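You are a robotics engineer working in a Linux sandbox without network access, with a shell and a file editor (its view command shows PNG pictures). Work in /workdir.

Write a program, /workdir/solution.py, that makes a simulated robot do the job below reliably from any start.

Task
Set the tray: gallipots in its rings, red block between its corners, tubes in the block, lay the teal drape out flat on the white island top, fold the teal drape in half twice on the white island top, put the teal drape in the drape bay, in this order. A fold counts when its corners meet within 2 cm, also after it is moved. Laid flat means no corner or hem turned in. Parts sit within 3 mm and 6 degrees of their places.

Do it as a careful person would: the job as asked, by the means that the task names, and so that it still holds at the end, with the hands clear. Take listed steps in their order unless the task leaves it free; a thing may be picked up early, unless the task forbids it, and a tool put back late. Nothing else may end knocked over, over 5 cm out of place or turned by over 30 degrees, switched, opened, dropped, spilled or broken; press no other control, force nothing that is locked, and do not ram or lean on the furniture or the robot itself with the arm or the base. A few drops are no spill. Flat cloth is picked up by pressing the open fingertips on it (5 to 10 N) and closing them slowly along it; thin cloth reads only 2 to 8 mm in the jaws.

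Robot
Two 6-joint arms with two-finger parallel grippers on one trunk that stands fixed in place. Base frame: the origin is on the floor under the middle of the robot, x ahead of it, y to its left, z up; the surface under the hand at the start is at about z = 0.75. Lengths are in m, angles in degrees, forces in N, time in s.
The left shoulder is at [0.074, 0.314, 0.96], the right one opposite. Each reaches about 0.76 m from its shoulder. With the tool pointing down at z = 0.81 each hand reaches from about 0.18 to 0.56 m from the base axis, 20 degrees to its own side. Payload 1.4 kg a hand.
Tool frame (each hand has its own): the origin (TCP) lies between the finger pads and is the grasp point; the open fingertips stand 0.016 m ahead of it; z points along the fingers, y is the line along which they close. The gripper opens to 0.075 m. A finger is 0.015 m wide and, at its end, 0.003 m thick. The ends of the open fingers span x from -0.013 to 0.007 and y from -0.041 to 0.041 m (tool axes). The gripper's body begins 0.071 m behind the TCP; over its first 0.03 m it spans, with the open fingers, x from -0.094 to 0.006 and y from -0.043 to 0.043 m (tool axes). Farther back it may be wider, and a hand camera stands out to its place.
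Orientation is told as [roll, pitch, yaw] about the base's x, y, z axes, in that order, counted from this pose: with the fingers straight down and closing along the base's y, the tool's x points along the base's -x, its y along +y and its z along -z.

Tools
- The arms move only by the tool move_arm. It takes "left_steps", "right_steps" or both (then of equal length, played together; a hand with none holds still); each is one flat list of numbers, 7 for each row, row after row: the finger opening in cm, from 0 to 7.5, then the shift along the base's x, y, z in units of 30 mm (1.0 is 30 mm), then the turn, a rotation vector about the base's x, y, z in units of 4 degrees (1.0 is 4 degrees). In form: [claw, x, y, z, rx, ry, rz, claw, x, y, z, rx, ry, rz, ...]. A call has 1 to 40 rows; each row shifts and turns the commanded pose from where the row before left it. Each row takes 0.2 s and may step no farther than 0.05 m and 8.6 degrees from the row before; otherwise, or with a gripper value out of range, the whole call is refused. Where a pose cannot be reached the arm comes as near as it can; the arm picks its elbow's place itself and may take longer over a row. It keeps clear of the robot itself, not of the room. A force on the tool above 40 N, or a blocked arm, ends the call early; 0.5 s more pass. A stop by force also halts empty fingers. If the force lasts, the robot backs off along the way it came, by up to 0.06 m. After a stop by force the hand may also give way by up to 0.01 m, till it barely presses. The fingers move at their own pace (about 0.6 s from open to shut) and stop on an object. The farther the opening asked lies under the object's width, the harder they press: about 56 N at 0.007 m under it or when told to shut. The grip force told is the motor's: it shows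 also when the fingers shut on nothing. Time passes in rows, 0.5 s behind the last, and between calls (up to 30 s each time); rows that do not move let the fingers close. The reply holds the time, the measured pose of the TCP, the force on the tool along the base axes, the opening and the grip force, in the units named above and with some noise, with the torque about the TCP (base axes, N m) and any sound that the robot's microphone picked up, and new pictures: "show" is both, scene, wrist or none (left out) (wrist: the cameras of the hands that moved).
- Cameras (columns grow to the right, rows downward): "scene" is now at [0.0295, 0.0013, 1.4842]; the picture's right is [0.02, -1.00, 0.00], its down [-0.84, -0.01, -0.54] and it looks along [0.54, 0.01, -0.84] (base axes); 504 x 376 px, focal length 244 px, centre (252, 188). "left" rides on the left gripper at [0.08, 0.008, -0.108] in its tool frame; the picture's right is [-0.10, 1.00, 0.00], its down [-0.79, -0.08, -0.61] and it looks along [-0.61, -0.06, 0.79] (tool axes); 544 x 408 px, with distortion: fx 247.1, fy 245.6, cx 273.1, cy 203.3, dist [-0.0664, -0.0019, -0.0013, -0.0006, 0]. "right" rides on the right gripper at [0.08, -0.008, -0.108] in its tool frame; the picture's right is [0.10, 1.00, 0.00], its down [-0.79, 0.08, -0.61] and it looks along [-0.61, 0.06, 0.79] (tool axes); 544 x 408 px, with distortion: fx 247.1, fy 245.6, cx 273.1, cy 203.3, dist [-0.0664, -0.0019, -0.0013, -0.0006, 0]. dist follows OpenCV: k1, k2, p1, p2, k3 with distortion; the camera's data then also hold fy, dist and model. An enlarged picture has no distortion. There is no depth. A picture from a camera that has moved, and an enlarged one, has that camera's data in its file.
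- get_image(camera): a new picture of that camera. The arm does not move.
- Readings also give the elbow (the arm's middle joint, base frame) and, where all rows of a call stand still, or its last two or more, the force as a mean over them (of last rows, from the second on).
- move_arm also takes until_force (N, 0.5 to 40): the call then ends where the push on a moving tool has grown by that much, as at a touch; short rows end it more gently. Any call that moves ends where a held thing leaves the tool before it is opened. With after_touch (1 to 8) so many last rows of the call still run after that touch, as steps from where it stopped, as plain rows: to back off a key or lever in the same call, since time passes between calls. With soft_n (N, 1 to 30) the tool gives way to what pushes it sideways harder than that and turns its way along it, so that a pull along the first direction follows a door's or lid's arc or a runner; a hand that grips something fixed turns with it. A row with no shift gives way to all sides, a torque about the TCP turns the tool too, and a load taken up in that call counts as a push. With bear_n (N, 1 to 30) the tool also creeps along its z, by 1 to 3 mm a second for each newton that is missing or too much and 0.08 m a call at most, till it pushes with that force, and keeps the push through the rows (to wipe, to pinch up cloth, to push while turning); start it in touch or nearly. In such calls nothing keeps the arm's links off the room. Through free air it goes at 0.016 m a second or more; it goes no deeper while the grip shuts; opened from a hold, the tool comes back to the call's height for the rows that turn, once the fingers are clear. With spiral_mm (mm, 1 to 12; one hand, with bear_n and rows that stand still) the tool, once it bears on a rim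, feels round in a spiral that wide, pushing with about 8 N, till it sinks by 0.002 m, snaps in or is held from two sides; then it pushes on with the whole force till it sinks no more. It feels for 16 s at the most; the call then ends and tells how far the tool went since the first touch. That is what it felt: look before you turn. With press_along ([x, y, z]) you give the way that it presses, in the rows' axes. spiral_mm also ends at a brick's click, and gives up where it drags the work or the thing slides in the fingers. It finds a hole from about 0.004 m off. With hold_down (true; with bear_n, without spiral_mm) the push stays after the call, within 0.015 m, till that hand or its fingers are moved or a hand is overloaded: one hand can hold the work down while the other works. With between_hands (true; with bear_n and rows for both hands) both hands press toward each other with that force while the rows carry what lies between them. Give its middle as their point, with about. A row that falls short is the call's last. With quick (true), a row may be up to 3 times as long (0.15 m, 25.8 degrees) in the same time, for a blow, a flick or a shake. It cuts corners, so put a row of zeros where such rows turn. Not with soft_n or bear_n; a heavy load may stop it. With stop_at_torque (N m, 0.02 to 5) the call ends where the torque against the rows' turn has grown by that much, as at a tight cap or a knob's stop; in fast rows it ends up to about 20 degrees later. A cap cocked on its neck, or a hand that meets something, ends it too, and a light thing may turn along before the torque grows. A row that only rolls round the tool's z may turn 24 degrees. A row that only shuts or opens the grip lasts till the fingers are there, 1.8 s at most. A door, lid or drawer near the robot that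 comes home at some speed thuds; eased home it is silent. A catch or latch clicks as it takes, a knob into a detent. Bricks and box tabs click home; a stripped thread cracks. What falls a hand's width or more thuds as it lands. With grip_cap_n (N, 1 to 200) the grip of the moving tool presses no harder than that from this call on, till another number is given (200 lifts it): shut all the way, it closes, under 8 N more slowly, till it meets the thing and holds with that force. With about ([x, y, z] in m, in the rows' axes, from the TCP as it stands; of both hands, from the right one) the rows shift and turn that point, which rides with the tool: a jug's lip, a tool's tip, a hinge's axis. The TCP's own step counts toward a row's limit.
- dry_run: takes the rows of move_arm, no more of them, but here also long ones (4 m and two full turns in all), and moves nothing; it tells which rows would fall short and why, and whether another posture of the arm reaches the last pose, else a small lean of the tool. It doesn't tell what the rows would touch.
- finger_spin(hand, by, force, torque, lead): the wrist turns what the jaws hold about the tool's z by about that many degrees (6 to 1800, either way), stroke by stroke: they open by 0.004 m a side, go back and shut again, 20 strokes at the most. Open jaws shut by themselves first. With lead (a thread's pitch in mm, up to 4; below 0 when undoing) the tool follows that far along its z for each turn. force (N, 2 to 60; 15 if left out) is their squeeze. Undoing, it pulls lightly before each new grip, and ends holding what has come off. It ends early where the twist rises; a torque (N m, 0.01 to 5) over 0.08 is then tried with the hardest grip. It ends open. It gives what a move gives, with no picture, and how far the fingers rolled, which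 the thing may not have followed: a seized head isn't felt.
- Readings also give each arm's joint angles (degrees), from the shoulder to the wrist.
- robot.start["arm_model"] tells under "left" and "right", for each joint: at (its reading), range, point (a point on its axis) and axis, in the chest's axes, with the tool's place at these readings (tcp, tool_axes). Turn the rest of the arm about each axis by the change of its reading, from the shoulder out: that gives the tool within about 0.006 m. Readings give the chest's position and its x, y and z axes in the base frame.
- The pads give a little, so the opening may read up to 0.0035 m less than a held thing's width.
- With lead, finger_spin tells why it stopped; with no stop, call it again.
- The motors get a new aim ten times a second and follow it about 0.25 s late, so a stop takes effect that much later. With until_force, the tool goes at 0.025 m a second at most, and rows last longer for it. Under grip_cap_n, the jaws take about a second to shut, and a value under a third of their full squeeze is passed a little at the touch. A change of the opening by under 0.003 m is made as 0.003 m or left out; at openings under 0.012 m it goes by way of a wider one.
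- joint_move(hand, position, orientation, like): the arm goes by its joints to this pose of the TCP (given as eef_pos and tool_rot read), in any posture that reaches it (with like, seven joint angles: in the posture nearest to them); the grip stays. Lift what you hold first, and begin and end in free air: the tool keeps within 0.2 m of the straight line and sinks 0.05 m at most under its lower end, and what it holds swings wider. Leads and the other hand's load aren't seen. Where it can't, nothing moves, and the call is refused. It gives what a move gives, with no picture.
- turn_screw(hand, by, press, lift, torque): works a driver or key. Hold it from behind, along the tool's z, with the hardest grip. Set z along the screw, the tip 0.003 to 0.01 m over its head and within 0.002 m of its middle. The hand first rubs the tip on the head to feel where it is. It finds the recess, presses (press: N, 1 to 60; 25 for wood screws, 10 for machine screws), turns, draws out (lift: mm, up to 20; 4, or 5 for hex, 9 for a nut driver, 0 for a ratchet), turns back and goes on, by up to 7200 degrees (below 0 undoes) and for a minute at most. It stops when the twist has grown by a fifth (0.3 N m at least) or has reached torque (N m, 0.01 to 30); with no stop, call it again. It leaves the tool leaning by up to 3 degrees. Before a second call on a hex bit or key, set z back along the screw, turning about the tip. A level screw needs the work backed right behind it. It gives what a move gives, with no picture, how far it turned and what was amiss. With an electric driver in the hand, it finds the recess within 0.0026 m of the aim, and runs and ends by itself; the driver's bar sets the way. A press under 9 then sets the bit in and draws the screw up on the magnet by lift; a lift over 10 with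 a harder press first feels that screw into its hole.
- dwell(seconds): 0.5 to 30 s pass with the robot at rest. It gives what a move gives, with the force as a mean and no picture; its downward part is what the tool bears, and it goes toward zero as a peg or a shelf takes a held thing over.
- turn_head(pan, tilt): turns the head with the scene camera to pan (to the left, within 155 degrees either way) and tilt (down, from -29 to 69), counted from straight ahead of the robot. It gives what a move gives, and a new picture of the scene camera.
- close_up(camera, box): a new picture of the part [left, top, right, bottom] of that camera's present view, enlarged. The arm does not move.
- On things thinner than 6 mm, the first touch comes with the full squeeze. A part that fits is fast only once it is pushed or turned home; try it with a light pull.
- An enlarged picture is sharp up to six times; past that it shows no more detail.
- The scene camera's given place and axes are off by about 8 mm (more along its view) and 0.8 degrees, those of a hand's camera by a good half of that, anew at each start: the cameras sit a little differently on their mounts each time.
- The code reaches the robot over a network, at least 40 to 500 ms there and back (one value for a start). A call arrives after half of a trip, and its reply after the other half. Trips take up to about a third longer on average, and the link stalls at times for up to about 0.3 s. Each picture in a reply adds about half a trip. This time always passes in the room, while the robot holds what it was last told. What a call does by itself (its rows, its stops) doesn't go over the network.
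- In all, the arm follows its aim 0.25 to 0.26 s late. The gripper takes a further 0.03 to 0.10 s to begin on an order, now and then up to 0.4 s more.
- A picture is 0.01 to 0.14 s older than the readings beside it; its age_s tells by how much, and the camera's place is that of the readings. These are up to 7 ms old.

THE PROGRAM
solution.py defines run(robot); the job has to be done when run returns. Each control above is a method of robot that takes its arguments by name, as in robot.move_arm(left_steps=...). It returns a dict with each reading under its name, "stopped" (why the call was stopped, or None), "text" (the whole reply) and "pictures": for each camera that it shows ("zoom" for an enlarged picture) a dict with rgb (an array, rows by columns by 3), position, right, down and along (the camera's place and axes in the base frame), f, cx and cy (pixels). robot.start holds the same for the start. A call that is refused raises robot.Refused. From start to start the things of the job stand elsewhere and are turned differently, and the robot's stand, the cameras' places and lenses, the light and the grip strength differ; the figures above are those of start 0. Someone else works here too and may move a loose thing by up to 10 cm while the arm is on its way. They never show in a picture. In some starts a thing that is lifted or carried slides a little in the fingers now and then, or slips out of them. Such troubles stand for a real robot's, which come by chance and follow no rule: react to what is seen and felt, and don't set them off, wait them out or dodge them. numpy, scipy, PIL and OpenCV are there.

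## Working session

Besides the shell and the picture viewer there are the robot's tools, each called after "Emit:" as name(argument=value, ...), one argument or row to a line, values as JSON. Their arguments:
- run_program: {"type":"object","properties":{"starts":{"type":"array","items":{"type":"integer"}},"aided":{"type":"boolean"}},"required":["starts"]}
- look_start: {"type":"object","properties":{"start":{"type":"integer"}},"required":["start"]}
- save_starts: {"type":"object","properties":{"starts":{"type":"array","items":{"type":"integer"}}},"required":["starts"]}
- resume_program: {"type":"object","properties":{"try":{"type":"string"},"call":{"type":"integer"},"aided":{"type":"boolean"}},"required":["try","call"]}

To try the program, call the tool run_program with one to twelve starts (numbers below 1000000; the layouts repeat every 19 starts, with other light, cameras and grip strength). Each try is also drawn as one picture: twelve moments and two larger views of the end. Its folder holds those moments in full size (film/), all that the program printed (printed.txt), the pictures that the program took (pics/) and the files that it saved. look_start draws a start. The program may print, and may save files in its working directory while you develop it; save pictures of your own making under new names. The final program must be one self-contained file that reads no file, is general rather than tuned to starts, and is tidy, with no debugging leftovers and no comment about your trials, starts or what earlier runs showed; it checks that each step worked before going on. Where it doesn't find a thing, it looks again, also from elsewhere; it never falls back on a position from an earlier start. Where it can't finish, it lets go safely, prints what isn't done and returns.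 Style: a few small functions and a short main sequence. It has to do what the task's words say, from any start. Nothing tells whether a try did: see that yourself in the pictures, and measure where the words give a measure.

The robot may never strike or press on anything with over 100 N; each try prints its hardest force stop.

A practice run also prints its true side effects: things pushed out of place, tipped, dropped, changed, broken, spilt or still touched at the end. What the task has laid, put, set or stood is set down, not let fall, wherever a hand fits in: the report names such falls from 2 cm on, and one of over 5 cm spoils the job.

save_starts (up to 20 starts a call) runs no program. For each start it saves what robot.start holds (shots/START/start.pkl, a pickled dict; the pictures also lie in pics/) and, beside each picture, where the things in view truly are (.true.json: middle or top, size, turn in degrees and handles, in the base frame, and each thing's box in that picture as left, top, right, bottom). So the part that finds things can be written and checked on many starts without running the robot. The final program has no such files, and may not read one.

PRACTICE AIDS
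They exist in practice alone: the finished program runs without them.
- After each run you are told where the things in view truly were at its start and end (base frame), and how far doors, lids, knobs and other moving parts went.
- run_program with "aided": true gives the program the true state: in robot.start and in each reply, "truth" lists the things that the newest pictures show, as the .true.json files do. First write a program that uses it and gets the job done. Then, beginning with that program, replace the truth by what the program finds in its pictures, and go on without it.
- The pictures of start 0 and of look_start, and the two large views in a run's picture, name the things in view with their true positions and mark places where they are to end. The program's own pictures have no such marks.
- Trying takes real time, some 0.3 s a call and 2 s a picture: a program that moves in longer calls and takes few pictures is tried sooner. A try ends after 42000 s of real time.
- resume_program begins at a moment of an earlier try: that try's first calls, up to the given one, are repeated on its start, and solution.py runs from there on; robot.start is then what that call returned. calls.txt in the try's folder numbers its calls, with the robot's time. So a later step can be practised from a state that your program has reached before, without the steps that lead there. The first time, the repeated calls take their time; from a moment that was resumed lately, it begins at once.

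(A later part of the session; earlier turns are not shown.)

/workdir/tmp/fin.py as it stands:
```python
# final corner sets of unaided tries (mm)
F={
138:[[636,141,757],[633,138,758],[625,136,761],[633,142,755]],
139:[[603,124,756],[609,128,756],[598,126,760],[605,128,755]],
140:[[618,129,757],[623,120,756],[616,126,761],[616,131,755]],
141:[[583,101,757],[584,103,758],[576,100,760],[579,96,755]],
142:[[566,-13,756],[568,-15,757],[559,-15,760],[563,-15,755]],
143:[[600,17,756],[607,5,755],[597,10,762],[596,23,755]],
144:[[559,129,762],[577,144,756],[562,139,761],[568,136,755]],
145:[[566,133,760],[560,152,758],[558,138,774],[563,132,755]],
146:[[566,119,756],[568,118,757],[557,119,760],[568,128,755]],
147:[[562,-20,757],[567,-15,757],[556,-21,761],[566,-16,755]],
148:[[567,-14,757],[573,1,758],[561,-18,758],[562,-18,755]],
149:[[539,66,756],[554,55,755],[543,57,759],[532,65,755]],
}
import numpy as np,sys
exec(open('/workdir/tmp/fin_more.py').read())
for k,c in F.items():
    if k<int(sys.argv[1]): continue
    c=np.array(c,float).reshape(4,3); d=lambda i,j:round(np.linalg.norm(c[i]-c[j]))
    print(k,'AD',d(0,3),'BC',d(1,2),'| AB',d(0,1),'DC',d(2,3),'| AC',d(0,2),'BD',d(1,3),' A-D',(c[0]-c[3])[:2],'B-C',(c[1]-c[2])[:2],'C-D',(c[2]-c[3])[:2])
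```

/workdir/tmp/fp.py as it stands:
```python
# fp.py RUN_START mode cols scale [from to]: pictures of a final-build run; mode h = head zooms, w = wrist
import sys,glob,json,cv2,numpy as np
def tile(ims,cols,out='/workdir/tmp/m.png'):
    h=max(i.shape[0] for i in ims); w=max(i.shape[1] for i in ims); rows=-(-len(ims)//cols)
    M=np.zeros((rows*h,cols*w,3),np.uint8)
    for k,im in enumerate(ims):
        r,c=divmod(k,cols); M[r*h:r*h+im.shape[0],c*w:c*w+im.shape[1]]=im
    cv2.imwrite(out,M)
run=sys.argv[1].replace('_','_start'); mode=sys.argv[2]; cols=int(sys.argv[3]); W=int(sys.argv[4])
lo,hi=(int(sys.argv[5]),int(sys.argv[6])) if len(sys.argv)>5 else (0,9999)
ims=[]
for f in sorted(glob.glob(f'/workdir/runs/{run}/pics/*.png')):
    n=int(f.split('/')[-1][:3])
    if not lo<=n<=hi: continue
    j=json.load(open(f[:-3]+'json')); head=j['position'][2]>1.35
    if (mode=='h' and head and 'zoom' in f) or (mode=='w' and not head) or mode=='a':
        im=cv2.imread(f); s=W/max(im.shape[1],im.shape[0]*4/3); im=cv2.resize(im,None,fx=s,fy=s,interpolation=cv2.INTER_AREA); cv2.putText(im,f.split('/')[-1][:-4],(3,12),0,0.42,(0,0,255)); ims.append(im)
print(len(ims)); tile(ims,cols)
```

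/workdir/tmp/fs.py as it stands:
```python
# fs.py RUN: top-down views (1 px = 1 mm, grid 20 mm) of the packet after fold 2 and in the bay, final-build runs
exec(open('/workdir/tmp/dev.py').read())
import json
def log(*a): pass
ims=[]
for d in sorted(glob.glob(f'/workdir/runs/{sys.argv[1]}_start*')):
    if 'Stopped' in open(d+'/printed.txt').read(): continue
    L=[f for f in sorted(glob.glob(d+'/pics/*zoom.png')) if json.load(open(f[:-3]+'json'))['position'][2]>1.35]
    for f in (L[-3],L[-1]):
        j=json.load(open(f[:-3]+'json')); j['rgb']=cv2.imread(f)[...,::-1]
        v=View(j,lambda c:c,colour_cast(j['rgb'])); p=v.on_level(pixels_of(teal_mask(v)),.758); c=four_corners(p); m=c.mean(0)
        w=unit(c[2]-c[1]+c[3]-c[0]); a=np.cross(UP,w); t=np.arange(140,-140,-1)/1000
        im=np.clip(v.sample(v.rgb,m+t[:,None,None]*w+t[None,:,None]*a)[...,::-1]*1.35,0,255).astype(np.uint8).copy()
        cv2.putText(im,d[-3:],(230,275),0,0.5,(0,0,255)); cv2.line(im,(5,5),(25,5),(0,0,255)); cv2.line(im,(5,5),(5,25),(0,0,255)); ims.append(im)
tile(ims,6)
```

Emit:
run_program(
  starts=[280,281,282,283,284,285,286,287,288,289,290,291],
)

```text
start 280: the program ran to its end; ended at 720 s after 465 calls; force stops 0; side effects: none; picture: runs/179_start280/film.png
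truly, at the start (base frame, m): steel gallipot middle [0.297, 0.261, 0.765], turned -72.0 degrees; steel gallipot middle [0.381, 0.255, 0.765], turned 105.0 degrees; red tube block middle [0.491, 0.275, 0.764], turned -83.0 degrees; flushing tube middle [0.564, 0.294, 0.794], turned -93.0 degrees; flushing tube middle [0.608, 0.292, 0.794], turned -93.0 degrees; teal drape middle [0.379, -0.332, 0.756], its own corners [[0.26, -0.202, 0.751], [0.279, -0.554, 0.751], [0.473, -0.445, 0.751], [0.458, -0.109, 0.751]], 47% lying open; white island top top [0.475, -0.265, 0.75], turned -90.0 degrees; drape bay top [0.486, 0.08, 0.754], turned -90.0 degrees; transfer tray middle [0.428, 0.08, 0.76], turned -90.0 degrees; island labels drawer middle [0.36, 0.015, 0.617], slid to 0.0 (shut 0.0, open 0.361); white tube stand middle [0.586, 0.293, 0.763], turned -93.0 degrees
truly, at the end (base frame, m): steel gallipot middle [0.3, 0.098, 0.769], turned -62.0 degrees; steel gallipot middle [0.299, 0.168, 0.77], turned 134.0 degrees; red tube block middle [0.299, 0.005, 0.768], turned -90.0 degrees; flushing tube middle [0.3, -0.011, 0.799], turned -145.0 degrees; flushing tube middle [0.3, 0.021, 0.799], turned -143.0 degrees; teal drape middle [0.471, 0.09, 0.761], its own corners [[0.547, -0.018, 0.757], [0.548, -0.019, 0.758], [0.538, -0.021, 0.761], [0.547, -0.015, 0.755]], 24% lying open; white island top top [0.475, -0.265, 0.75], turned -90.0 degrees; drape bay top [0.486, 0.08, 0.754], turned -90.0 degrees; island denuding drawer middle [0.36, -0.595, 0.617], slid to 0.0 (shut 0.0, open 0.361)
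truly, parts that move: island labels drawer slides from 0 (shut) to 361 (open) mm: 0 at the start, 0 to 0 on the way, 0 at the end; island denuding drawer slides from 0 (shut) to 361 (open) mm: 0 at the start, 0 to 0 on the way, 0 at the end; island blocks drawer slides from 0 (shut) to 361 (open) mm: 0 at the start, 0 to 0 on the way, 0 at the end; island fourth cable flap turns from 0 (shut) to 95 (open) degrees: -0 at the start, -0 to -0 on the way, -0 at the end; island third cable flap turns from 0 (shut) to 95 (open) degrees: -0 at the start, -0 to -0 on the way, -0 at the end

start 281: the program ran to its end; ended at 514 s after 375 calls; force stops 0; side effects: none; picture: runs/179_start281/film.png
truly, at the start (base frame, m): steel gallipot middle [0.284, 0.257, 0.765], turned -91.0 degrees; steel gallipot middle [0.36, 0.287, 0.765], turned 32.0 degrees; red tube block middle [0.437, 0.266, 0.764], turned -104.0 degrees; flushing tube middle [0.498, 0.283, 0.794], turned -99.0 degrees; flushing tube middle [0.542, 0.276, 0.794], turned -99.0 degrees; teal drape middle [0.414, -0.339, 0.756], its own corners [[0.265, -0.245, 0.751], [0.379, -0.579, 0.751], [0.537, -0.422, 0.751], [0.43, -0.102, 0.751]], 48% lying open; white island top top [0.475, -0.265, 0.75], turned -90.0 degrees; drape bay top [0.486, 0.08, 0.754], turned -90.0 degrees; transfer tray middle [0.428, 0.08, 0.76], turned -90.0 degrees; island labels drawer middle [0.36, 0.015, 0.617], slid to 0.0 (shut 0.0, open 0.361); white tube stand middle [0.52, 0.279, 0.763], turned -99.0 degrees
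truly, at the end (base frame, m): steel gallipot middle [0.301, 0.098, 0.769], turned -79.0 degrees; steel gallipot middle [0.299, 0.169, 0.769], turned 37.0 degrees; red tube block middle [0.3, 0.005, 0.768], turned -90.0 degrees; flushing tube middle [0.298, -0.013, 0.799], turned -146.0 degrees; flushing tube middle [0.299, 0.022, 0.799], turned -146.0 degrees; teal drape middle [0.571, -0.249, 0.753], its own corners [[0.715, -0.359, 0.769], [0.397, -0.333, 0.763], [0.387, -0.33, 0.751], [0.744, -0.362, 0.751]], 51% lying open; white island top top [0.475, -0.265, 0.75], turned -90.0 degrees; drape bay top [0.486, 0.08, 0.754], turned -90.0 degrees; island denuding drawer middle [0.36, -0.595, 0.617], slid to 0.0 (shut 0.0, open 0.361); island labels drawer middle [0.36, 0.015, 0.617], slid to 0.0 (shut 0.0, open 0.361); transfer tray middle [0.428, 0.08, 0.76], turned -90.0 degrees
truly, parts that move: island labels drawer slides from 0 (shut) to 361 (open) mm: 0 at the start, 0 to 0 on the way, 0 at the end; island denuding drawer slides from 0 (shut) to 361 (open) mm: 0 at the start, 0 to 0 on the way, 0 at the end; island blocks drawer slides from 0 (shut) to 361 (open) mm: 0 at the start, 0 to 0 on the way, 0 at the end; island third cable flap turns from 0 (shut) to 95 (open) degrees: -0 at the start, -0 to -0 on the way, -0 at the end; island fourth cable flap turns from 0 (shut) to 95 (open) degrees: -0 at the start, -0 to -0 on the way, -0 at the end
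Stopped because a place is out of the right arm's reach. Not done: fold it in half again, put the drape in its bay.

start 282: the program ran to its end; ended at 627 s after 437 calls; force stops 0; side effects: none; picture: runs/179_start282/film.png
truly, at the start (base frame, m): steel gallipot middle [0.262, 0.363, 0.765], turned -61.0 degrees; steel gallipot middle [0.371, 0.385, 0.765], turned -90.0 degrees; red tube block middle [0.444, 0.384, 0.764], turned -98.0 degrees; flushing tube middle [0.533, 0.353, 0.794], turned -83.0 degrees; flushing tube middle [0.577, 0.358, 0.794], turned -83.0 degrees; teal drape middle [0.407, -0.274, 0.756], its own corners [[0.333, -0.114, 0.751], [0.246, -0.456, 0.751], [0.464, -0.411, 0.751], [0.549, -0.084, 0.751]], 48% lying open; white island top top [0.475, -0.165, 0.75], turned -90.0 degrees; drape bay top [0.486, 0.18, 0.754], turned -90.0 degrees; transfer tray middle [0.428, 0.18, 0.76], turned -90.0 degrees; white tube stand middle [0.555, 0.356, 0.763], turned -83.0 degrees; island labels drawer middle [0.36, 0.115, 0.617], slid to 0.0 (shut 0.0, open 0.361)
truly, at the end (base frame, m): steel gallipot middle [0.3, 0.198, 0.77], turned -77.0 degrees; steel gallipot middle [0.3, 0.268, 0.769], turned -105.0 degrees; red tube block middle [0.3, 0.106, 0.768], turned -90.0 degrees; flushing tube middle [0.3, 0.091, 0.799], turned -142.0 degrees; flushing tube middle [0.3, 0.122, 0.799], turned -139.0 degrees; teal drape middle [0.484, 0.193, 0.76], its own corners [[0.57, 0.094, 0.757], [0.572, 0.091, 0.758], [0.563, 0.092, 0.761], [0.563, 0.094, 0.755]], 25% lying open; white island top top [0.475, -0.165, 0.75], turned -90.0 degrees; drape bay top [0.486, 0.18, 0.754], turned -90.0 degrees; island denuding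 drawer middle [0.36, -0.495, 0.617], slid to 0.0 (shut 0.0, open 0.361); yellow carry incubator lid middle [0.329, -0.905, 0.913], turned to -0.0 degrees (shut 0.0, open 95.0); yellow carry incubator middle [0.34, -0.905, 0.838], turned 90.0 degrees; yellow carry incubator power switch middle [0.472, -0.843, 0.807], turned to -11.0 degrees (shut -11.0, open 11.0)
truly, parts that move: island labels drawer slides from 0 (shut) to 361 (open) mm: 0 at the start, 0 to 0 on the way, 0 at the end; island denuding drawer slides from 0 (shut) to 361 (open) mm: 0 at the start, 0 to 0 on the way, 0 at the end; yellow carry incubator lid turns from 0 (shut) to 95 (open) degrees: -0 at the start, -0 to -0 on the way, -0 at the end; island tissue drawer slides from 0 (shut) to 361 (open) mm: 0 at the start, 0 to 0 on the way, 0 at the end; island fourth cable flap turns from 0 (shut) to 95 (open) degrees: -0 at the start, -0 to -0 on the way, -0 at the end; island blocks drawer slides from 0 (shut) to 361 (open) mm: 0 at the start, 0 to 0 on the way, 0 at the end; island third cable flap turns from 0 (shut) to 95 (open) degrees: -0 at the start, -0 to -0 on the way, -0 at the end; yellow carry incubator power switch turns from -11 (shut) to 11 (open) degrees: -11 at the start, -11 to -11 on the way, -11 at the end

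start 283: the program ran to its end; ended at 502 s after 333 calls; force stops 0; side effects: none; picture: runs/179_start283/film.png
truly, at the start (base frame, m): steel gallipot middle [0.27, 0.384, 0.765], turned -102.0 degrees; steel gallipot middle [0.338, 0.396, 0.765], turned 77.0 degrees; red tube block middle [0.433, 0.363, 0.764], turned -89.0 degrees; flushing tube middle [0.504, 0.361, 0.794], turned -74.0 degrees; flushing tube middle [0.546, 0.373, 0.794], turned -74.0 degrees; teal drape middle [0.376, -0.252, 0.756], its own corners [[0.3, -0.092, 0.751], [0.216, -0.435, 0.751], [0.434, -0.387, 0.751], [0.516, -0.061, 0.751]], 48% lying open; white island top top [0.475, -0.165, 0.75], turned -90.0 degrees; drape bay top [0.486, 0.18, 0.754], turned -90.0 degrees; transfer tray middle [0.428, 0.18, 0.76], turned -90.0 degrees; white tube stand middle [0.525, 0.367, 0.763], turned -74.0 degrees; island labels drawer middle [0.36, 0.115, 0.617], slid to 0.0 (shut 0.0, open 0.361)
truly, at the end (base frame, m): steel gallipot middle [0.299, 0.198, 0.769], turned -125.0 degrees; steel gallipot middle [0.3, 0.268, 0.769], turned 58.0 degrees; red tube block middle [0.299, 0.105, 0.768], turned -90.0 degrees; flushing tube middle [0.3, 0.09, 0.799], turned -131.0 degrees; flushing tube middle [0.299, 0.121, 0.799], turned -133.0 degrees; teal drape middle [0.475, -0.175, 0.751], its own corners [[0.268, 0.012, 0.751], [0.258, -0.34, 0.751], [0.671, -0.359, 0.751], [0.665, -0.021, 0.751]], 100% lying open; white island top top [0.475, -0.165, 0.75], turned -90.0 degrees; drape bay top [0.486, 0.18, 0.754], turned -90.0 degrees; island denuding drawer middle [0.36, -0.495, 0.617], slid to 0.0 (shut 0.0, open 0.361); yellow carry incubator lid middle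 [0.329, -0.905, 0.913], turned to -0.0 degrees (shut 0.0, open 95.0); white tube stand middle [0.52, 0.366, 0.763], turned -74.0 degrees; yellow carry incubator middle [0.34, -0.905, 0.838], turned 90.0 degrees
truly, parts that move: island labels drawer slides from 0 (shut) to 361 (open) mm: 0 at the start, 0 to 0 on the way, 0 at the end; island denuding drawer slides from 0 (shut) to 361 (open) mm: 0 at the start, 0 to 0 on the way, 0 at the end; yellow carry incubator lid turns from 0 (shut) to 95 (open) degrees: -0 at the start, -0 to -0 on the way, -0 at the end; island tissue drawer slides from 0 (shut) to 361 (open) mm: 0 at the start, 0 to 0 on the way, 0 at the end; island blocks drawer slides from 0 (shut) to 361 (open) mm: 0 at the start, 0 to 0 on the way, 0 at the end
Stopped because the drape would not lie flat. Not done: lay the drape out flat, fold the drape in half, turn it for the second fold, fold it in half again, put the drape in its bay.

start 284: the program ran to its end; ended at 800 s after 467 calls; force stops 0; side effects: none; picture: runs/179_start284/film.png
truly, at the start (base frame, m): steel gallipot middle [0.264, 0.394, 0.765], turned 2.0 degrees; steel gallipot middle [0.339, 0.383, 0.765], turned -96.0 degrees; red tube block middle [0.463, 0.364, 0.764], turned -113.0 degrees; flushing tube middle [0.559, 0.379, 0.794], turned -73.0 degrees; flushing tube middle [0.601, 0.392, 0.794], turned -73.0 degrees; teal drape middle [0.411, -0.253, 0.756], its own corners [[0.267, -0.152, 0.751], [0.363, -0.491, 0.751], [0.529, -0.342, 0.751], [0.439, -0.018, 0.751]], 48% lying open; white island top top [0.475, -0.165, 0.75], turned -90.0 degrees; drape bay top [0.486, 0.18, 0.754], turned -90.0 degrees; transfer tray middle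 [0.428, 0.18, 0.76], turned -90.0 degrees; island labels drawer middle [0.36, 0.115, 0.617], slid to 0.0 (shut 0.0, open 0.361); white tube stand middle [0.58, 0.386, 0.763], turned -73.0 degrees
truly, at the end (base frame, m): steel gallipot middle [0.299, 0.268, 0.769], turned -21.0 degrees; steel gallipot middle [0.299, 0.198, 0.769], turned -154.0 degrees; red tube block middle [0.299, 0.106, 0.768], turned -90.0 degrees; flushing tube middle [0.3, 0.09, 0.799], turned -124.0 degrees; flushing tube middle [0.299, 0.122, 0.799], turned -132.0 degrees; teal drape middle [0.483, 0.194, 0.76], its own corners [[0.565, 0.094, 0.756], [0.572, 0.092, 0.756], [0.564, 0.09, 0.762], [0.561, 0.095, 0.755]], 25% lying open; white island top top [0.475, -0.165, 0.75], turned -90.0 degrees; drape bay top [0.486, 0.18, 0.754], turned -90.0 degrees; island denuding drawer middle [0.36, -0.495, 0.617], slid to 0.0 (shut 0.0, open 0.361); yellow carry incubator lid middle [0.329, -0.905, 0.913], turned to -0.0 degrees (shut 0.0, open 95.0); yellow carry incubator middle [0.34, -0.905, 0.838], turned 90.0 degrees
truly, parts that move: island labels drawer slides from 0 (shut) to 361 (open) mm: 0 at the start, 0 to 0 on the way, 0 at the end; island denuding drawer slides from 0 (shut) to 361 (open) mm: 0 at the start, 0 to 0 on the way, 0 at the end; yellow carry incubator lid turns from 0 (shut) to 95 (open) degrees: -0 at the start, -0 to -0 on the way, -0 at the end; island tissue drawer slides from 0 (shut) to 361 (open) mm: 0 at the start, 0 to 0 on the way, 0 at the end; island blocks drawer slides from 0 (shut) to 361 (open) mm: 0 at the start, 0 to 0 on the way, 0 at the end; yellow carry incubator latch turns from 0 (shut) to 90 (open) degrees: 0 at the start, 0 to 0 on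 the way, 0 at the end; island fourth cable flap turns from 0 (shut) to 95 (open) degrees: -0 at the start, -0 to -0 on the way, -0 at the end; island third cable flap turns from 0 (shut) to 95 (open) degrees: -0 at the start, -0 to -0 on the way, -0 at the end

start 285: the program ran to its end; ended at 708 s after 414 calls; force stops 0; side effects: none; picture: runs/179_start285/film.png
truly, at the start (base frame, m): steel gallipot middle [0.287, 0.375, 0.765], turned -32.0 degrees; steel gallipot middle [0.36, 0.375, 0.765], turned -90.0 degrees; red tube block middle [0.425, 0.362, 0.764], turned -100.0 degrees; flushing tube middle [0.519, 0.37, 0.794], turned -107.0 degrees; flushing tube middle [0.561, 0.357, 0.794], turned -107.0 degrees; teal drape middle [0.434, -0.245, 0.756], its own corners [[0.354, -0.088, 0.751], [0.28, -0.433, 0.751], [0.496, -0.38, 0.751], [0.569, -0.05, 0.751]], 48% lying open; white island top top [0.475, -0.165, 0.75], turned -90.0 degrees; drape bay top [0.486, 0.18, 0.754], turned -90.0 degrees; transfer tray middle [0.428, 0.18, 0.76], turned -90.0 degrees; island labels drawer middle [0.36, 0.115, 0.617], slid to 0.0 (shut 0.0, open 0.361); white tube stand middle [0.54, 0.363, 0.763], turned -107.0 degrees
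truly, at the end (base frame, m): steel gallipot middle [0.3, 0.199, 0.769], turned -49.0 degrees; steel gallipot middle [0.3, 0.268, 0.769], turned -104.0 degrees; red tube block middle [0.3, 0.106, 0.768], turned -90.0 degrees; flushing tube middle [0.301, 0.091, 0.799], turned -169.0 degrees; flushing tube middle [0.3, 0.122, 0.799], turned -170.0 degrees; teal drape middle [0.476, 0.187, 0.761], its own corners [[0.553, 0.084, 0.756], [0.558, 0.085, 0.758], [0.55, 0.082, 0.76], [0.552, 0.081, 0.755]], 25% lying open; white island top top [0.475, -0.165, 0.75], turned -90.0 degrees; drape bay top [0.486, 0.18, 0.754], turned -90.0 degrees; island denuding drawer middle [0.36, -0.495, 0.617], slid to 0.0 (shut 0.0, open 0.361); yellow carry incubator lid middle [0.329, -0.905, 0.913], turned to -0.0 degrees (shut 0.0, open 95.0); yellow carry incubator middle [0.34, -0.905, 0.838], turned 90.0 degrees; white tube stand middle [0.538, 0.363, 0.763], turned -107.0 degrees; yellow carry incubator power switch middle [0.472, -0.843, 0.807], turned to -11.0 degrees (shut -11.0, open 11.0)
truly, parts that move: island labels drawer slides from 0 (shut) to 361 (open) mm: 0 at the start, 0 to 0 on the way, 0 at the end; island denuding drawer slides from 0 (shut) to 361 (open) mm: 0 at the start, 0 to 0 on the way, 0 at the end; yellow carry incubator lid turns from 0 (shut) to 95 (open) degrees: -0 at the start, -0 to -0 on the way, -0 at the end; island tissue drawer slides from 0 (shut) to 361 (open) mm: 0 at the start, 0 to 0 on the way, 0 at the end; island fourth cable flap turns from 0 (shut) to 95 (open) degrees: -0 at the start, -0 to -0 on the way, -0 at the end; island blocks drawer slides from 0 (shut) to 361 (open) mm: 0 at the start, 0 to 0 on the way, 0 at the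 end; island third cable flap turns from 0 (shut) to 95 (open) degrees: -0 at the start, -0 to -0 on the way, -0 at the end; yellow carry incubator power switch turns from -11 (shut) to 11 (open) degrees: -11 at the start, -11 to -11 on the way, -11 at the end

start 286: the program ran to its end; ended at 729 s after 388 calls; force stops 0; side effects: none; picture: runs/179_start286/film.png
truly, at the start (base frame, m): steel gallipot middle [0.282, 0.377, 0.765], turned 84.0 degrees; steel gallipot middle [0.344, 0.351, 0.765], turned -84.0 degrees; red tube block middle [0.429, 0.376, 0.764], turned -93.0 degrees; flushing tube middle [0.496, 0.386, 0.794], turned -88.0 degrees; flushing tube middle [0.54, 0.387, 0.794], turned -88.0 degrees; teal drape middle [0.413, -0.225, 0.756], its own corners [[0.325, -0.072, 0.751], [0.269, -0.42, 0.751], [0.482, -0.356, 0.751], [0.538, -0.023, 0.752]], 47% lying open; white island top top [0.475, -0.165, 0.75], turned -90.0 degrees; drape bay top [0.486, 0.18, 0.754], turned -90.0 degrees; transfer tray middle [0.428, 0.18, 0.76], turned -90.0 degrees; white tube stand middle [0.518, 0.387, 0.763], turned -88.0 degrees; island labels drawer middle [0.36, 0.115, 0.617], slid to 0.0 (shut 0.0, open 0.361)
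truly, at the end (base frame, m): steel gallipot middle [0.3, 0.269, 0.769], turned 66.0 degrees; steel gallipot middle [0.301, 0.199, 0.769], turned -117.0 degrees; red tube block middle [0.3, 0.105, 0.768], turned -91.0 degrees; flushing tube middle [0.298, 0.087, 0.799], turned -147.0 degrees; flushing tube middle [0.3, 0.121, 0.799], turned -149.0 degrees; teal drape middle [0.483, 0.188, 0.762], its own corners [[0.565, 0.086, 0.757], [0.574, 0.097, 0.758], [0.563, 0.089, 0.76], [0.562, 0.085, 0.755]], 23% lying open; white island top top [0.475, -0.165, 0.75], turned -90.0 degrees; drape bay top [0.486, 0.18, 0.754], turned -90.0 degrees; island denuding drawer middle [0.36, -0.495, 0.617], slid to 0.0 (shut 0.0, open 0.361); yellow carry incubator lid middle [0.329, -0.905, 0.913], turned to -0.0 degrees (shut 0.0, open 95.0); white tube stand middle [0.516, 0.387, 0.763], turned -88.0 degrees; yellow carry incubator middle [0.34, -0.905, 0.838], turned 90.0 degrees; yellow carry incubator power switch middle [0.472, -0.843, 0.807], turned to -11.0 degrees (shut -11.0, open 11.0)
truly, parts that move: island labels drawer slides from 0 (shut) to 361 (open) mm: 0 at the start, 0 to 0 on the way, 0 at the end; island denuding drawer slides from 0 (shut) to 361 (open) mm: 0 at the start, 0 to 0 on the way, 0 at the end; yellow carry incubator lid turns from 0 (shut) to 95 (open) degrees: -0 at the start, -0 to -0 on the way, -0 at the end; island tissue drawer slides from 0 (shut) to 361 (open) mm: 0 at the start, 0 to 0 on the way, 0 at the end; yellow carry incubator power switch turns from -11 (shut) to 11 (open) degrees: -11 at the start, -11 to -11 on the way, -11 at the end; island blocks drawer slides from 0 (shut) to 361 (open) mm: 0 at the start, 0 to 0 on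 the way, 0 at the end; island fourth cable flap turns from 0 (shut) to 95 (open) degrees: -0 at the start, -0 to -0 on the way, -0 at the end; island third cable flap turns from 0 (shut) to 95 (open) degrees: -0 at the start, -0 to -0 on the way, -0 at the end

start 287: the program ran to its end; ended at 730 s after 456 calls; force stops 0; side effects: none; picture: runs/179_start287/film.png
truly, at the start (base frame, m): steel gallipot middle [0.286, 0.352, 0.765], turned -104.0 degrees; steel gallipot middle [0.37, 0.327, 0.765], turned -84.0 degrees; red tube block middle [0.484, 0.326, 0.764], turned -111.0 degrees; flushing tube middle [0.573, 0.314, 0.794], turned -62.0 degrees; flushing tube middle [0.612, 0.335, 0.794], turned -62.0 degrees; teal drape middle [0.353, -0.274, 0.756], its own corners [[0.236, -0.142, 0.751], [0.249, -0.494, 0.751], [0.446, -0.39, 0.751], [0.435, -0.053, 0.751]], 48% lying open; white island top top [0.475, -0.215, 0.75], turned -90.0 degrees; drape bay top [0.486, 0.13, 0.754], turned -90.0 degrees; transfer tray middle [0.428, 0.13, 0.76], turned -90.0 degrees; island labels drawer middle [0.36, 0.065, 0.617], slid to 0.0 (shut 0.0, open 0.361); white tube stand middle [0.593, 0.324, 0.763], turned -62.0 degrees
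truly, at the end (base frame, m): steel gallipot middle [0.3, 0.218, 0.769], turned -53.0 degrees; steel gallipot middle [0.3, 0.148, 0.769], turned -90.0 degrees; red tube block middle [0.299, 0.056, 0.768], turned -91.0 degrees; flushing tube middle [0.299, 0.04, 0.799], turned -105.0 degrees; flushing tube middle [0.299, 0.072, 0.799], turned -106.0 degrees; teal drape middle [0.478, 0.135, 0.759], its own corners [[0.559, 0.032, 0.756], [0.564, 0.033, 0.756], [0.554, 0.036, 0.761], [0.554, 0.03, 0.755]], 26% lying open; white island top top [0.475, -0.215, 0.75], turned -90.0 degrees; drape bay top [0.486, 0.13, 0.754], turned -90.0 degrees; island denuding drawer middle [0.36, -0.545, 0.617], slid to 0.0 (shut 0.0, open 0.361)
truly, parts that move: island labels drawer slides from 0 (shut) to 361 (open) mm: 0 at the start, 0 to 0 on the way, 0 at the end; island denuding drawer slides from 0 (shut) to 361 (open) mm: 0 at the start, 0 to 0 on the way, 0 at the end; yellow carry incubator lid turns from 0 (shut) to 95 (open) degrees: -0 at the start, -0 to -0 on the way, -0 at the end; island tissue drawer slides from 0 (shut) to 361 (open) mm: 0 at the start, 0 to 0 on the way, 0 at the end; island blocks drawer slides from 0 (shut) to 361 (open) mm: 0 at the start, 0 to 0 on the way, 0 at the end; island fourth cable flap turns from 0 (shut) to 95 (open) degrees: -0 at the start, -0 to -0 on the way, -0 at the end; island third cable flap turns from 0 (shut) to 95 (open) degrees: -0 at the start, -0 to -0 on the way, -0 at the end

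start 288: the program ran to its end; ended at 693 s after 427 calls; force stops 0; side effects: none; picture: runs/179_start288/film.png
truly, at the start (base frame, m): steel gallipot middle [0.314, 0.423, 0.765], turned 122.0 degrees; steel gallipot middle [0.399, 0.449, 0.765], turned -63.0 degrees; red tube block middle [0.531, 0.421, 0.764], turned -99.0 degrees; flushing tube middle [0.629, 0.447, 0.794], turned -86.0 degrees; flushing tube middle [0.673, 0.45, 0.794], turned -86.0 degrees; teal drape middle [0.429, -0.178, 0.756], its own corners [[0.363, -0.015, 0.751], [0.259, -0.352, 0.751], [0.479, -0.318, 0.751], [0.58, 0.004, 0.751]], 47% lying open; white island top top [0.525, -0.115, 0.75], turned -90.0 degrees; drape bay top [0.536, 0.23, 0.754], turned -90.0 degrees; transfer tray middle [0.478, 0.23, 0.76], turned -90.0 degrees; island labels drawer middle [0.41, 0.165, 0.617], slid to 0.0 (shut 0.0, open 0.361)
truly, at the end (base frame, m): steel gallipot middle [0.35, 0.248, 0.769], turned 94.0 degrees; steel gallipot middle [0.349, 0.318, 0.769], turned -89.0 degrees; red tube block middle [0.35, 0.154, 0.768], turned -92.0 degrees; flushing tube middle [0.349, 0.139, 0.799], turned -151.0 degrees; flushing tube middle [0.35, 0.17, 0.799], turned -148.0 degrees; teal drape middle [0.516, 0.234, 0.761], its own corners [[0.589, 0.128, 0.757], [0.591, 0.129, 0.758], [0.585, 0.123, 0.761], [0.582, 0.12, 0.755]], 24% lying open; white island top top [0.525, -0.115, 0.75], turned -90.0 degrees; drape bay top [0.536, 0.23, 0.754], turned -90.0 degrees; yellow carry incubator lid middle [0.379, -0.855, 0.913], turned to -0.0 degrees (shut 0.0, open 95.0); island denuding drawer middle [0.41, -0.445, 0.617], slid to 0.0 (shut 0.0, open 0.361);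 yellow carry incubator middle [0.39, -0.855, 0.838], turned 90.0 degrees; yellow carry incubator power switch middle [0.522, -0.793, 0.807], turned to -11.0 degrees (shut -11.0, open 11.0); transfer tray middle [0.478, 0.23, 0.76], turned -90.0 degrees
truly, parts that move: island labels drawer slides from 0 (shut) to 361 (open) mm: 0 at the start, 0 to 0 on the way, 0 at the end; yellow carry incubator lid turns from 0 (shut) to 95 (open) degrees: -0 at the start, -0 to -0 on the way, -0 at the end; island denuding drawer slides from 0 (shut) to 361 (open) mm: 0 at the start, 0 to 0 on the way, 0 at the end; island tissue drawer slides from 0 (shut) to 361 (open) mm: 0 at the start, 0 to 0 on the way, 0 at the end; yellow carry incubator latch turns from 0 (shut) to 90 (open) degrees: 0 at the start, 0 to 0 on the way, 0 at the end; island blocks drawer slides from 0 (shut) to 361 (open) mm: 0 at the start, 0 to 0 on the way, 0 at the end; island fourth cable flap turns from 0 (shut) to 95 (open) degrees: -0 at the start, -0 to -0 on the way, -0 at the end; island third cable flap turns from 0 (shut) to 95 (open) degrees: -0 at the start, -0 to -0 on the way, -0 at the end

start 289: the program ran to its end; ended at 639 s after 418 calls; force stops 0; side effects: none; picture: runs/179_start289/film.png
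truly, at the start (base frame, m): steel gallipot middle [0.306, 0.308, 0.765], turned -158.0 degrees; steel gallipot middle [0.438, 0.328, 0.765], turned -105.0 degrees; red tube block middle [0.497, 0.331, 0.764], turned -91.0 degrees; flushing tube middle [0.553, 0.345, 0.794], turned -90.0 degrees; flushing tube middle [0.597, 0.345, 0.794], turned -90.0 degrees; teal drape middle [0.443, -0.259, 0.756], its own corners [[0.305, -0.148, 0.751], [0.378, -0.493, 0.751], [0.554, -0.357, 0.751], [0.486, -0.026, 0.751]], 47% lying open; white island top top [0.525, -0.215, 0.75], turned -90.0 degrees; drape bay top [0.536, 0.13, 0.754], turned -90.0 degrees; transfer tray middle [0.478, 0.13, 0.76], turned -90.0 degrees; island labels drawer middle [0.41, 0.065, 0.617], slid to 0.0 (shut 0.0, open 0.361); white tube stand middle [0.575, 0.345, 0.763], turned -90.0 degrees
truly, at the end (base frame, m): steel gallipot middle [0.349, 0.148, 0.77], turned -163.0 degrees; steel gallipot middle [0.349, 0.217, 0.769], turned -101.0 degrees; red tube block middle [0.35, 0.056, 0.768], turned -90.0 degrees; flushing tube middle [0.35, 0.04, 0.799], turned -145.0 degrees; flushing tube middle [0.35, 0.071, 0.799], turned -147.0 degrees; teal drape middle [0.524, 0.138, 0.761], its own corners [[0.592, 0.028, 0.756], [0.604, 0.029, 0.755], [0.598, 0.038, 0.761], [0.597, 0.035, 0.755]], 25% lying open; white island top top [0.525, -0.215, 0.75], turned -90.0 degrees; drape bay top [0.536, 0.13, 0.754], turned -90.0 degrees; island denuding drawer middle [0.41, -0.545, 0.617], slid to 0.0 (shut 0.0, open 0.361)
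truly, parts that move: island labels drawer slides from 0 (shut) to 361 (open) mm: 0 at the start, 0 to 0 on the way, 0 at the end; island denuding drawer slides from 0 (shut) to 361 (open) mm: 0 at the start, 0 to 0 on the way, 0 at the end; island tissue drawer slides from 0 (shut) to 361 (open) mm: 0 at the start, 0 to 0 on the way, 0 at the end; island blocks drawer slides from 0 (shut) to 361 (open) mm: 0 at the start, 0 to 0 on the way, 0 at the end; island fourth cable flap turns from 0 (shut) to 95 (open) degrees: -0 at the start, -0 to -0 on the way, -0 at the end; island third cable flap turns from 0 (shut) to 95 (open) degrees: -0 at the start, -0 to -0 on the way, -0 at the end

start 290: the program ran to its end; ended at 849 s after 451 calls; force stops 0; side effects: none; picture: runs/179_start290/film.png
truly, at the start (base frame, m): steel gallipot middle [0.297, 0.436, 0.765], turned -108.0 degrees; steel gallipot middle [0.391, 0.409, 0.765], turned -100.0 degrees; red tube block middle [0.505, 0.425, 0.764], turned -90.0 degrees; flushing tube middle [0.578, 0.427, 0.794], turned -68.0 degrees; flushing tube middle [0.619, 0.443, 0.794], turned -68.0 degrees; teal drape middle [0.461, -0.187, 0.756], its own corners [[0.399, -0.021, 0.751], [0.286, -0.355, 0.751], [0.508, -0.327, 0.751], [0.617, -0.009, 0.751]], 48% lying open; white island top top [0.525, -0.115, 0.75], turned -90.0 degrees; drape bay top [0.536, 0.23, 0.754], turned -90.0 degrees; transfer tray middle [0.478, 0.23, 0.76], turned -90.0 degrees; island labels drawer middle [0.41, 0.165, 0.617], slid to 0.0 (shut 0.0, open 0.361)
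truly, at the end (base frame, m): steel gallipot middle [0.35, 0.248, 0.769], turned -135.0 degrees; steel gallipot middle [0.351, 0.318, 0.769], turned -117.0 degrees; red tube block middle [0.349, 0.156, 0.768], turned -90.0 degrees; flushing tube middle [0.35, 0.139, 0.799], turned -169.0 degrees; flushing tube middle [0.349, 0.171, 0.799], turned -127.0 degrees; teal drape middle [0.532, 0.238, 0.76], its own corners [[0.61, 0.132, 0.757], [0.616, 0.137, 0.757], [0.606, 0.134, 0.762], [0.61, 0.133, 0.755]], 25% lying open; white island top top [0.525, -0.115, 0.75], turned -90.0 degrees; drape bay top [0.536, 0.23, 0.754], turned -90.0 degrees; yellow carry incubator lid middle [0.379, -0.855, 0.913], turned to -0.0 degrees (shut 0.0, open 95.0); yellow carry incubator middle [0.39, -0.855, 0.838], turned 90.0 degrees; island denuding drawer middle [0.41, -0.445, 0.617], slid to 0.0 (shut 0.0, open 0.361)
truly, parts that move: island labels drawer slides from 0 (shut) to 361 (open) mm: 0 at the start, 0 to 0 on the way, 0 at the end; island denuding drawer slides from 0 (shut) to 361 (open) mm: 0 at the start, 0 to 0 on the way, 0 at the end; yellow carry incubator lid turns from 0 (shut) to 95 (open) degrees: -0 at the start, -0 to -0 on the way, -0 at the end; island tissue drawer slides from 0 (shut) to 361 (open) mm: 0 at the start, 0 to 0 on the way, 0 at the end; island fourth cable flap turns from 0 (shut) to 95 (open) degrees: -0 at the start, -0 to -0 on the way, -0 at the end; island blocks drawer slides from 0 (shut) to 361 (open) mm: 0 at the start, 0 to 0 on the way, 0 at the end; yellow carry incubator power switch turns from -11 (shut) to 11 (open) degrees: -11 at the start, -11 to -11 on the way, -11 at the end; yellow carry incubator latch turns from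 0 (shut) to 90 (open) degrees: 0 at the start, 0 to 0 on the way, 0 at the end

start 291: the program ran to its end; ended at 626 s after 427 calls; force stops 0; side effects: none; picture: runs/179_start291/film.png
truly, at the start (base frame, m): steel gallipot middle [0.335, 0.45, 0.765], turned -66.0 degrees; steel gallipot middle [0.407, 0.444, 0.765], turned -100.0 degrees; red tube block middle [0.478, 0.443, 0.764], turned -91.0 degrees; flushing tube middle [0.542, 0.437, 0.794], turned -93.0 degrees; flushing tube middle [0.586, 0.435, 0.794], turned -93.0 degrees; teal drape middle [0.432, -0.176, 0.756], its own corners [[0.348, -0.021, 0.751], [0.283, -0.368, 0.751], [0.497, -0.309, 0.751], [0.562, 0.022, 0.751]], 48% lying open; white island top top [0.525, -0.115, 0.75], turned -90.0 degrees; drape bay top [0.536, 0.23, 0.754], turned -90.0 degrees; transfer tray middle [0.478, 0.23, 0.76], turned -90.0 degrees; island labels drawer middle [0.41, 0.165, 0.617], slid to 0.0 (shut 0.0, open 0.361); white tube stand middle [0.564, 0.436, 0.763], turned -93.0 degrees
truly, at the end (base frame, m): steel gallipot middle [0.351, 0.248, 0.769], turned -95.0 degrees; steel gallipot middle [0.349, 0.318, 0.769], turned -124.0 degrees; red tube block middle [0.35, 0.156, 0.768], turned -90.0 degrees; flushing tube middle [0.349, 0.141, 0.799], turned -158.0 degrees; flushing tube middle [0.349, 0.172, 0.799], turned -156.0 degrees; teal drape middle [0.53, 0.237, 0.761], its own corners [[0.615, 0.133, 0.757], [0.614, 0.14, 0.758], [0.605, 0.134, 0.76], [0.606, 0.131, 0.755]], 24% lying open; white island top top [0.525, -0.115, 0.75], turned -90.0 degrees; drape bay top [0.536, 0.23, 0.754], turned -90.0 degrees; yellow carry incubator lid middle [0.379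, -0.855, 0.913], turned to -0.0 degrees (shut 0.0, open 95.0); island denuding drawer middle [0.41, -0.445, 0.617], slid to 0.0 (shut 0.0, open 0.361); yellow carry incubator middle [0.39, -0.855, 0.838], turned 90.0 degrees; white tube stand middle [0.562, 0.436, 0.763], turned -92.0 degrees
truly, parts that move: island labels drawer slides from 0 (shut) to 361 (open) mm: 0 at the start, 0 to 0 on the way, 0 at the end; island denuding drawer slides from 0 (shut) to 361 (open) mm: 0 at the start, 0 to 0 on the way, 0 at the end; yellow carry incubator lid turns from 0 (shut) to 95 (open) degrees: -0 at the start, -0 to -0 on the way, -0 at the end; island tissue drawer slides from 0 (shut) to 361 (open) mm: 0 at the start, 0 to 0 on the way, 0 at the end; island blocks drawer slides from 0 (shut) to 361 (open) mm: 0 at the start, 0 to 0 on the way, 0 at the end; island fourth cable flap turns from 0 (shut) to 95 (open) degrees: -0 at the start, -0 to -0 on the way, -0 at the end; island third cable flap turns from 0 (shut) to 95 (open) degrees: -0 at the start, -0 to -0 on the way, -0 at the end
```

```bash
cd /workdir && cat >> tmp/fin_more.py <<'EOF'
F[280]=[547,-18,757,548,-19,758,538,-21,761,547,-15,755]
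F[282]=[570,94,757,572,91,758,563,92,761,563,94,755]
F[284]=[565,94,756,572,92,756,564,90,762,561,95,755]
F[285]=[553,84,756,558,85,758,550,82,760,552,81,755]
F[286]=[565,86,757,574,97,758,563,89,760,562,85,755]
F[287]=[559,32,756,564,33,756,554,36,761,554,30,755]
F[288]=[589,128,757,591,129,758,585,123,761,582,120,755]
F[289]=[592,28,756,604,29,755,598,38,761,597,35,755]
F[290]=[610,132,757,616,137,757,606,134,762,610,133,755]
F[291]=[615,133,757,614,140,758,605,134,760,606,131,755]
EOF
python3 tmp/fin.py 280; python3 tmp/fs.py 179; cp tmp/m.png tmp/m1.png; python3 tmp/fp.py 179_283 h 4 340 170 400; cp tmp/m.png tmp/m2.png; sed -n 264,372p dev/p5_drape.py
```

```text
280 AD 4 BC 11 | AB 2 DC 12 | AC 10 BD 5  A-D [ 0. -3.] B-C [10.  2.] C-D [-9. -6.]
282 AD 7 BC 10 | AB 4 DC 6 | AC 8 BD 10  A-D [7. 0.] B-C [ 9. -1.] C-D [ 0. -2.]
284 AD 4 BC 10 | AB 7 DC 9 | AC 7 BD 11  A-D [ 4. -1.] B-C [8. 2.] C-D [ 3. -5.]
285 AD 3 BC 9 | AB 5 DC 5 | AC 5 BD 8  A-D [1. 3.] B-C [8. 3.] C-D [-2.  1.]
286 AD 4 BC 14 | AB 14 DC 6 | AC 5 BD 17  A-D [3. 1.] B-C [11.  8.] C-D [1. 4.]
287 AD 5 BC 12 | AB 5 DC 8 | AC 8 BD 10  A-D [5. 2.] B-C [10. -3.] C-D [0. 6.]
288 AD 11 BC 9 | AB 2 DC 7 | AC 8 BD 13  A-D [7. 8.] B-C [6. 6.] C-D [3. 3.]
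289 AD 9 BC 12 | AB 12 DC 7 | AC 13 BD 9  A-D [-5. -7.] B-C [ 6. -9.] C-D [1. 3.]
290 AD 2 BC 12 | AB 8 DC 8 | AC 7 BD 7  A-D [ 0. -1.] B-C [10.  3.] C-D [-4.  1.]
291 AD 9 BC 11 | AB 7 DC 6 | AC 10 BD 12  A-D [9. 2.] B-C [9. 6.] C-D [-1.  3.]
14

def leave(rig, ways, speed):
    """Takes empty hands to rest through these places, or straight up from where they are held up."""
    try:
        carry(rig, ways, speed=speed)
    except Failed:
        for hold in reversed(ways):
            withdraw(rig, hold.arm)
    else:
        rest(rig, [hold.arm for hold in ways])


def rest(rig, arms):
    for arm in arms[::-1]:
        rig.travel({arm: rest_pose(arm)})


# ---------------------------------------------------------------- sliding the drape under the fingertips

def touch_cloth(rig, arm, point, force, opening=0.012, yaw=None, lean=0, roll=0):
    """Presses the fingertips on the cloth, rolled away from the shoulder by so much, and returns the hand's place."""
    tip, bearing = level(point, CLOTH), arm.bearing(point)
    hold = Hold(arm, tip, toward(bearing + 90), 0, toward(bearing), 0 if yaw is None else yaw - bearing, lean)
    pose = hold.pose(tip, *hold.ease([tip, tip + UP * 0.04], roll, rig.hull_beside(arm), [roll], force))
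    arm.opening = opening
    rig.travel({arm: shifted(pose, UP * 0.04)})
    rig.feel_top(arm, pose, force)
    return hold


def lift_fingers(rig, holds):
    carry(rig, {hold: hold.tip + np.outer([0.012, 0.045], UP) for hold in holds}, speed=0.08)


def slide_cloth(rig, arm, point, shift):
    """Presses the fingertips on the cloth and slides it along."""
    hold = touch_cloth(rig, arm, point, 5)
    end, way = hold.tip + shift, unit(shift)
    for lead in (0, 1, 1):
        short = (end - hold.tip) @ way
        if short > 0.002:
            carry(rig, {hold: [end + way * short * lead]}, speed=0.04, push=5 * (0.5 * way - UP))
    lift_fingers(rig, [hold])


# ---------------------------------------------------------------- spreading, folding and stowing the drape

def within_reach(rig):
    """The ends of the drape's near hem, after they have been pushed clear of the robot."""
    for _ in range(3):
        left, right = near_hem(survey_drape(rig))
        across = unit(left - right)
        ends = [(rig.left, left, -across), (rig.right, right, across)]
        close = [(arm, end, along) for arm, end, along in ends if end[0] < 0.258]
        for arm, end, along in close:
            slide_cloth(rig, arm, end + np.cross(across, UP) * 0.05 + along * 0.05, toward(0) * (0.28 - end[0]))
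            rest(rig, [arm])
        if not close:
            return left, right
    raise Failed("the drape's hem lies too near the robot")


def spread(rig, tray):
    """Lifts the drape by its near hem till it hangs free, swings it out and lays it down towards the robot."""
    left, right = within_reach(rig)
    across = unit(left - right)
    inward = np.cross(across, UP)
    holds = [Hold(rig.left, left, -across, 0.015, inward), Hold(rig.right, right, across, 0.015, inward)]
    for hold in holds:
        scoop(rig, hold)
    high = DRAPE[0] - holds[0].taken + V('clear', 0.045)
    rise = np.array([[0.1, 0.17], [0.12, high]]) @ [inward, UP]
    carry(rig, {hold: hold.start + rise for hold in holds}, [(-90, 0, 20), (-90, 0, 60)])
    rim = placed(tray, TRAY_RIM).min(0)
    corner = level([max(0.262, rim[0] - 0.017), rim[1] - 0.037], TOP)
    span, run = DRAPE[1] + 0.006 - holds[0].reach - holds[1].reach, 0.625 - corner[0]
    for hold in holds:
        hold.inward, hold.lean = toward(0), 0
    ends = {hold: corner + [hold.taken, -holds[0].reach - aside, 0] for hold, aside in zip(holds, (0, span))}
    carry(rig, {hold: [end + [run - 0.135, 0, high]] for hold, end in ends.items()}, [(-90, 0, 75)])
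    rig.call("dwell", seconds=1.5)
    log(hang(rig))
    path = np.array([[run, 0, high], [run, 0, high - V('drop', 0.026)], [run, 0, high - 0.07], [run - 0.025, 0, run - 0.025],
                     [0.2, 0, 0.225], [0.04, 0, 0.07]])
    tilts = [(-90, 0, roll) for roll in (75, 75, 75, 70, 45, 36)]
    carry(rig, {hold: end + path for hold, end in ends.items()}, tilts, speed=0.23)
    ends = {hold: end + [0.006, 0, 0.028] for hold, end in ends.items()}
    carry(rig, {hold: [end] for hold, end in ends.items()}, speed=0.08)
    let_go(rig, ends)


def draw_out(rig, arm, corners, length, inset, farthest):
    """Draws the second of three corners away from the first if a ridge keeps their side short of its length."""
    inwards, short = unit(corners[::2] - corners[1]), length - apart(*corners[:2])
    if short > 0.012:
        log('NOTE key draw', arm.side[0], mm(short))
        slide_cloth(rig, arm, corners[1] + inset @ inwards, -inwards[0] * min(short - 0.004, farthest))
        rest(rig, [arm])


def lay_flat(rig, tray):
    for _ in range(4):
        spread(rig, tray)
        ends = four_corners(survey_drape(rig))
        for arm, order in zip(rig.arms, ([3, 0, 1], [2, 1, 0])):
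            draw_out(rig, arm, ends[order], FLAT[0], [0.015, 0.025], 0.01)
        points = survey_drape(rig)
        log('PEEK', _N[0]); corners(); log('NOTE key blunt', np.array(blunt_corners(points)).astype(int))
        if has_size(points, FLAT, 0.013) and not any(blunt_corners(points)):
```

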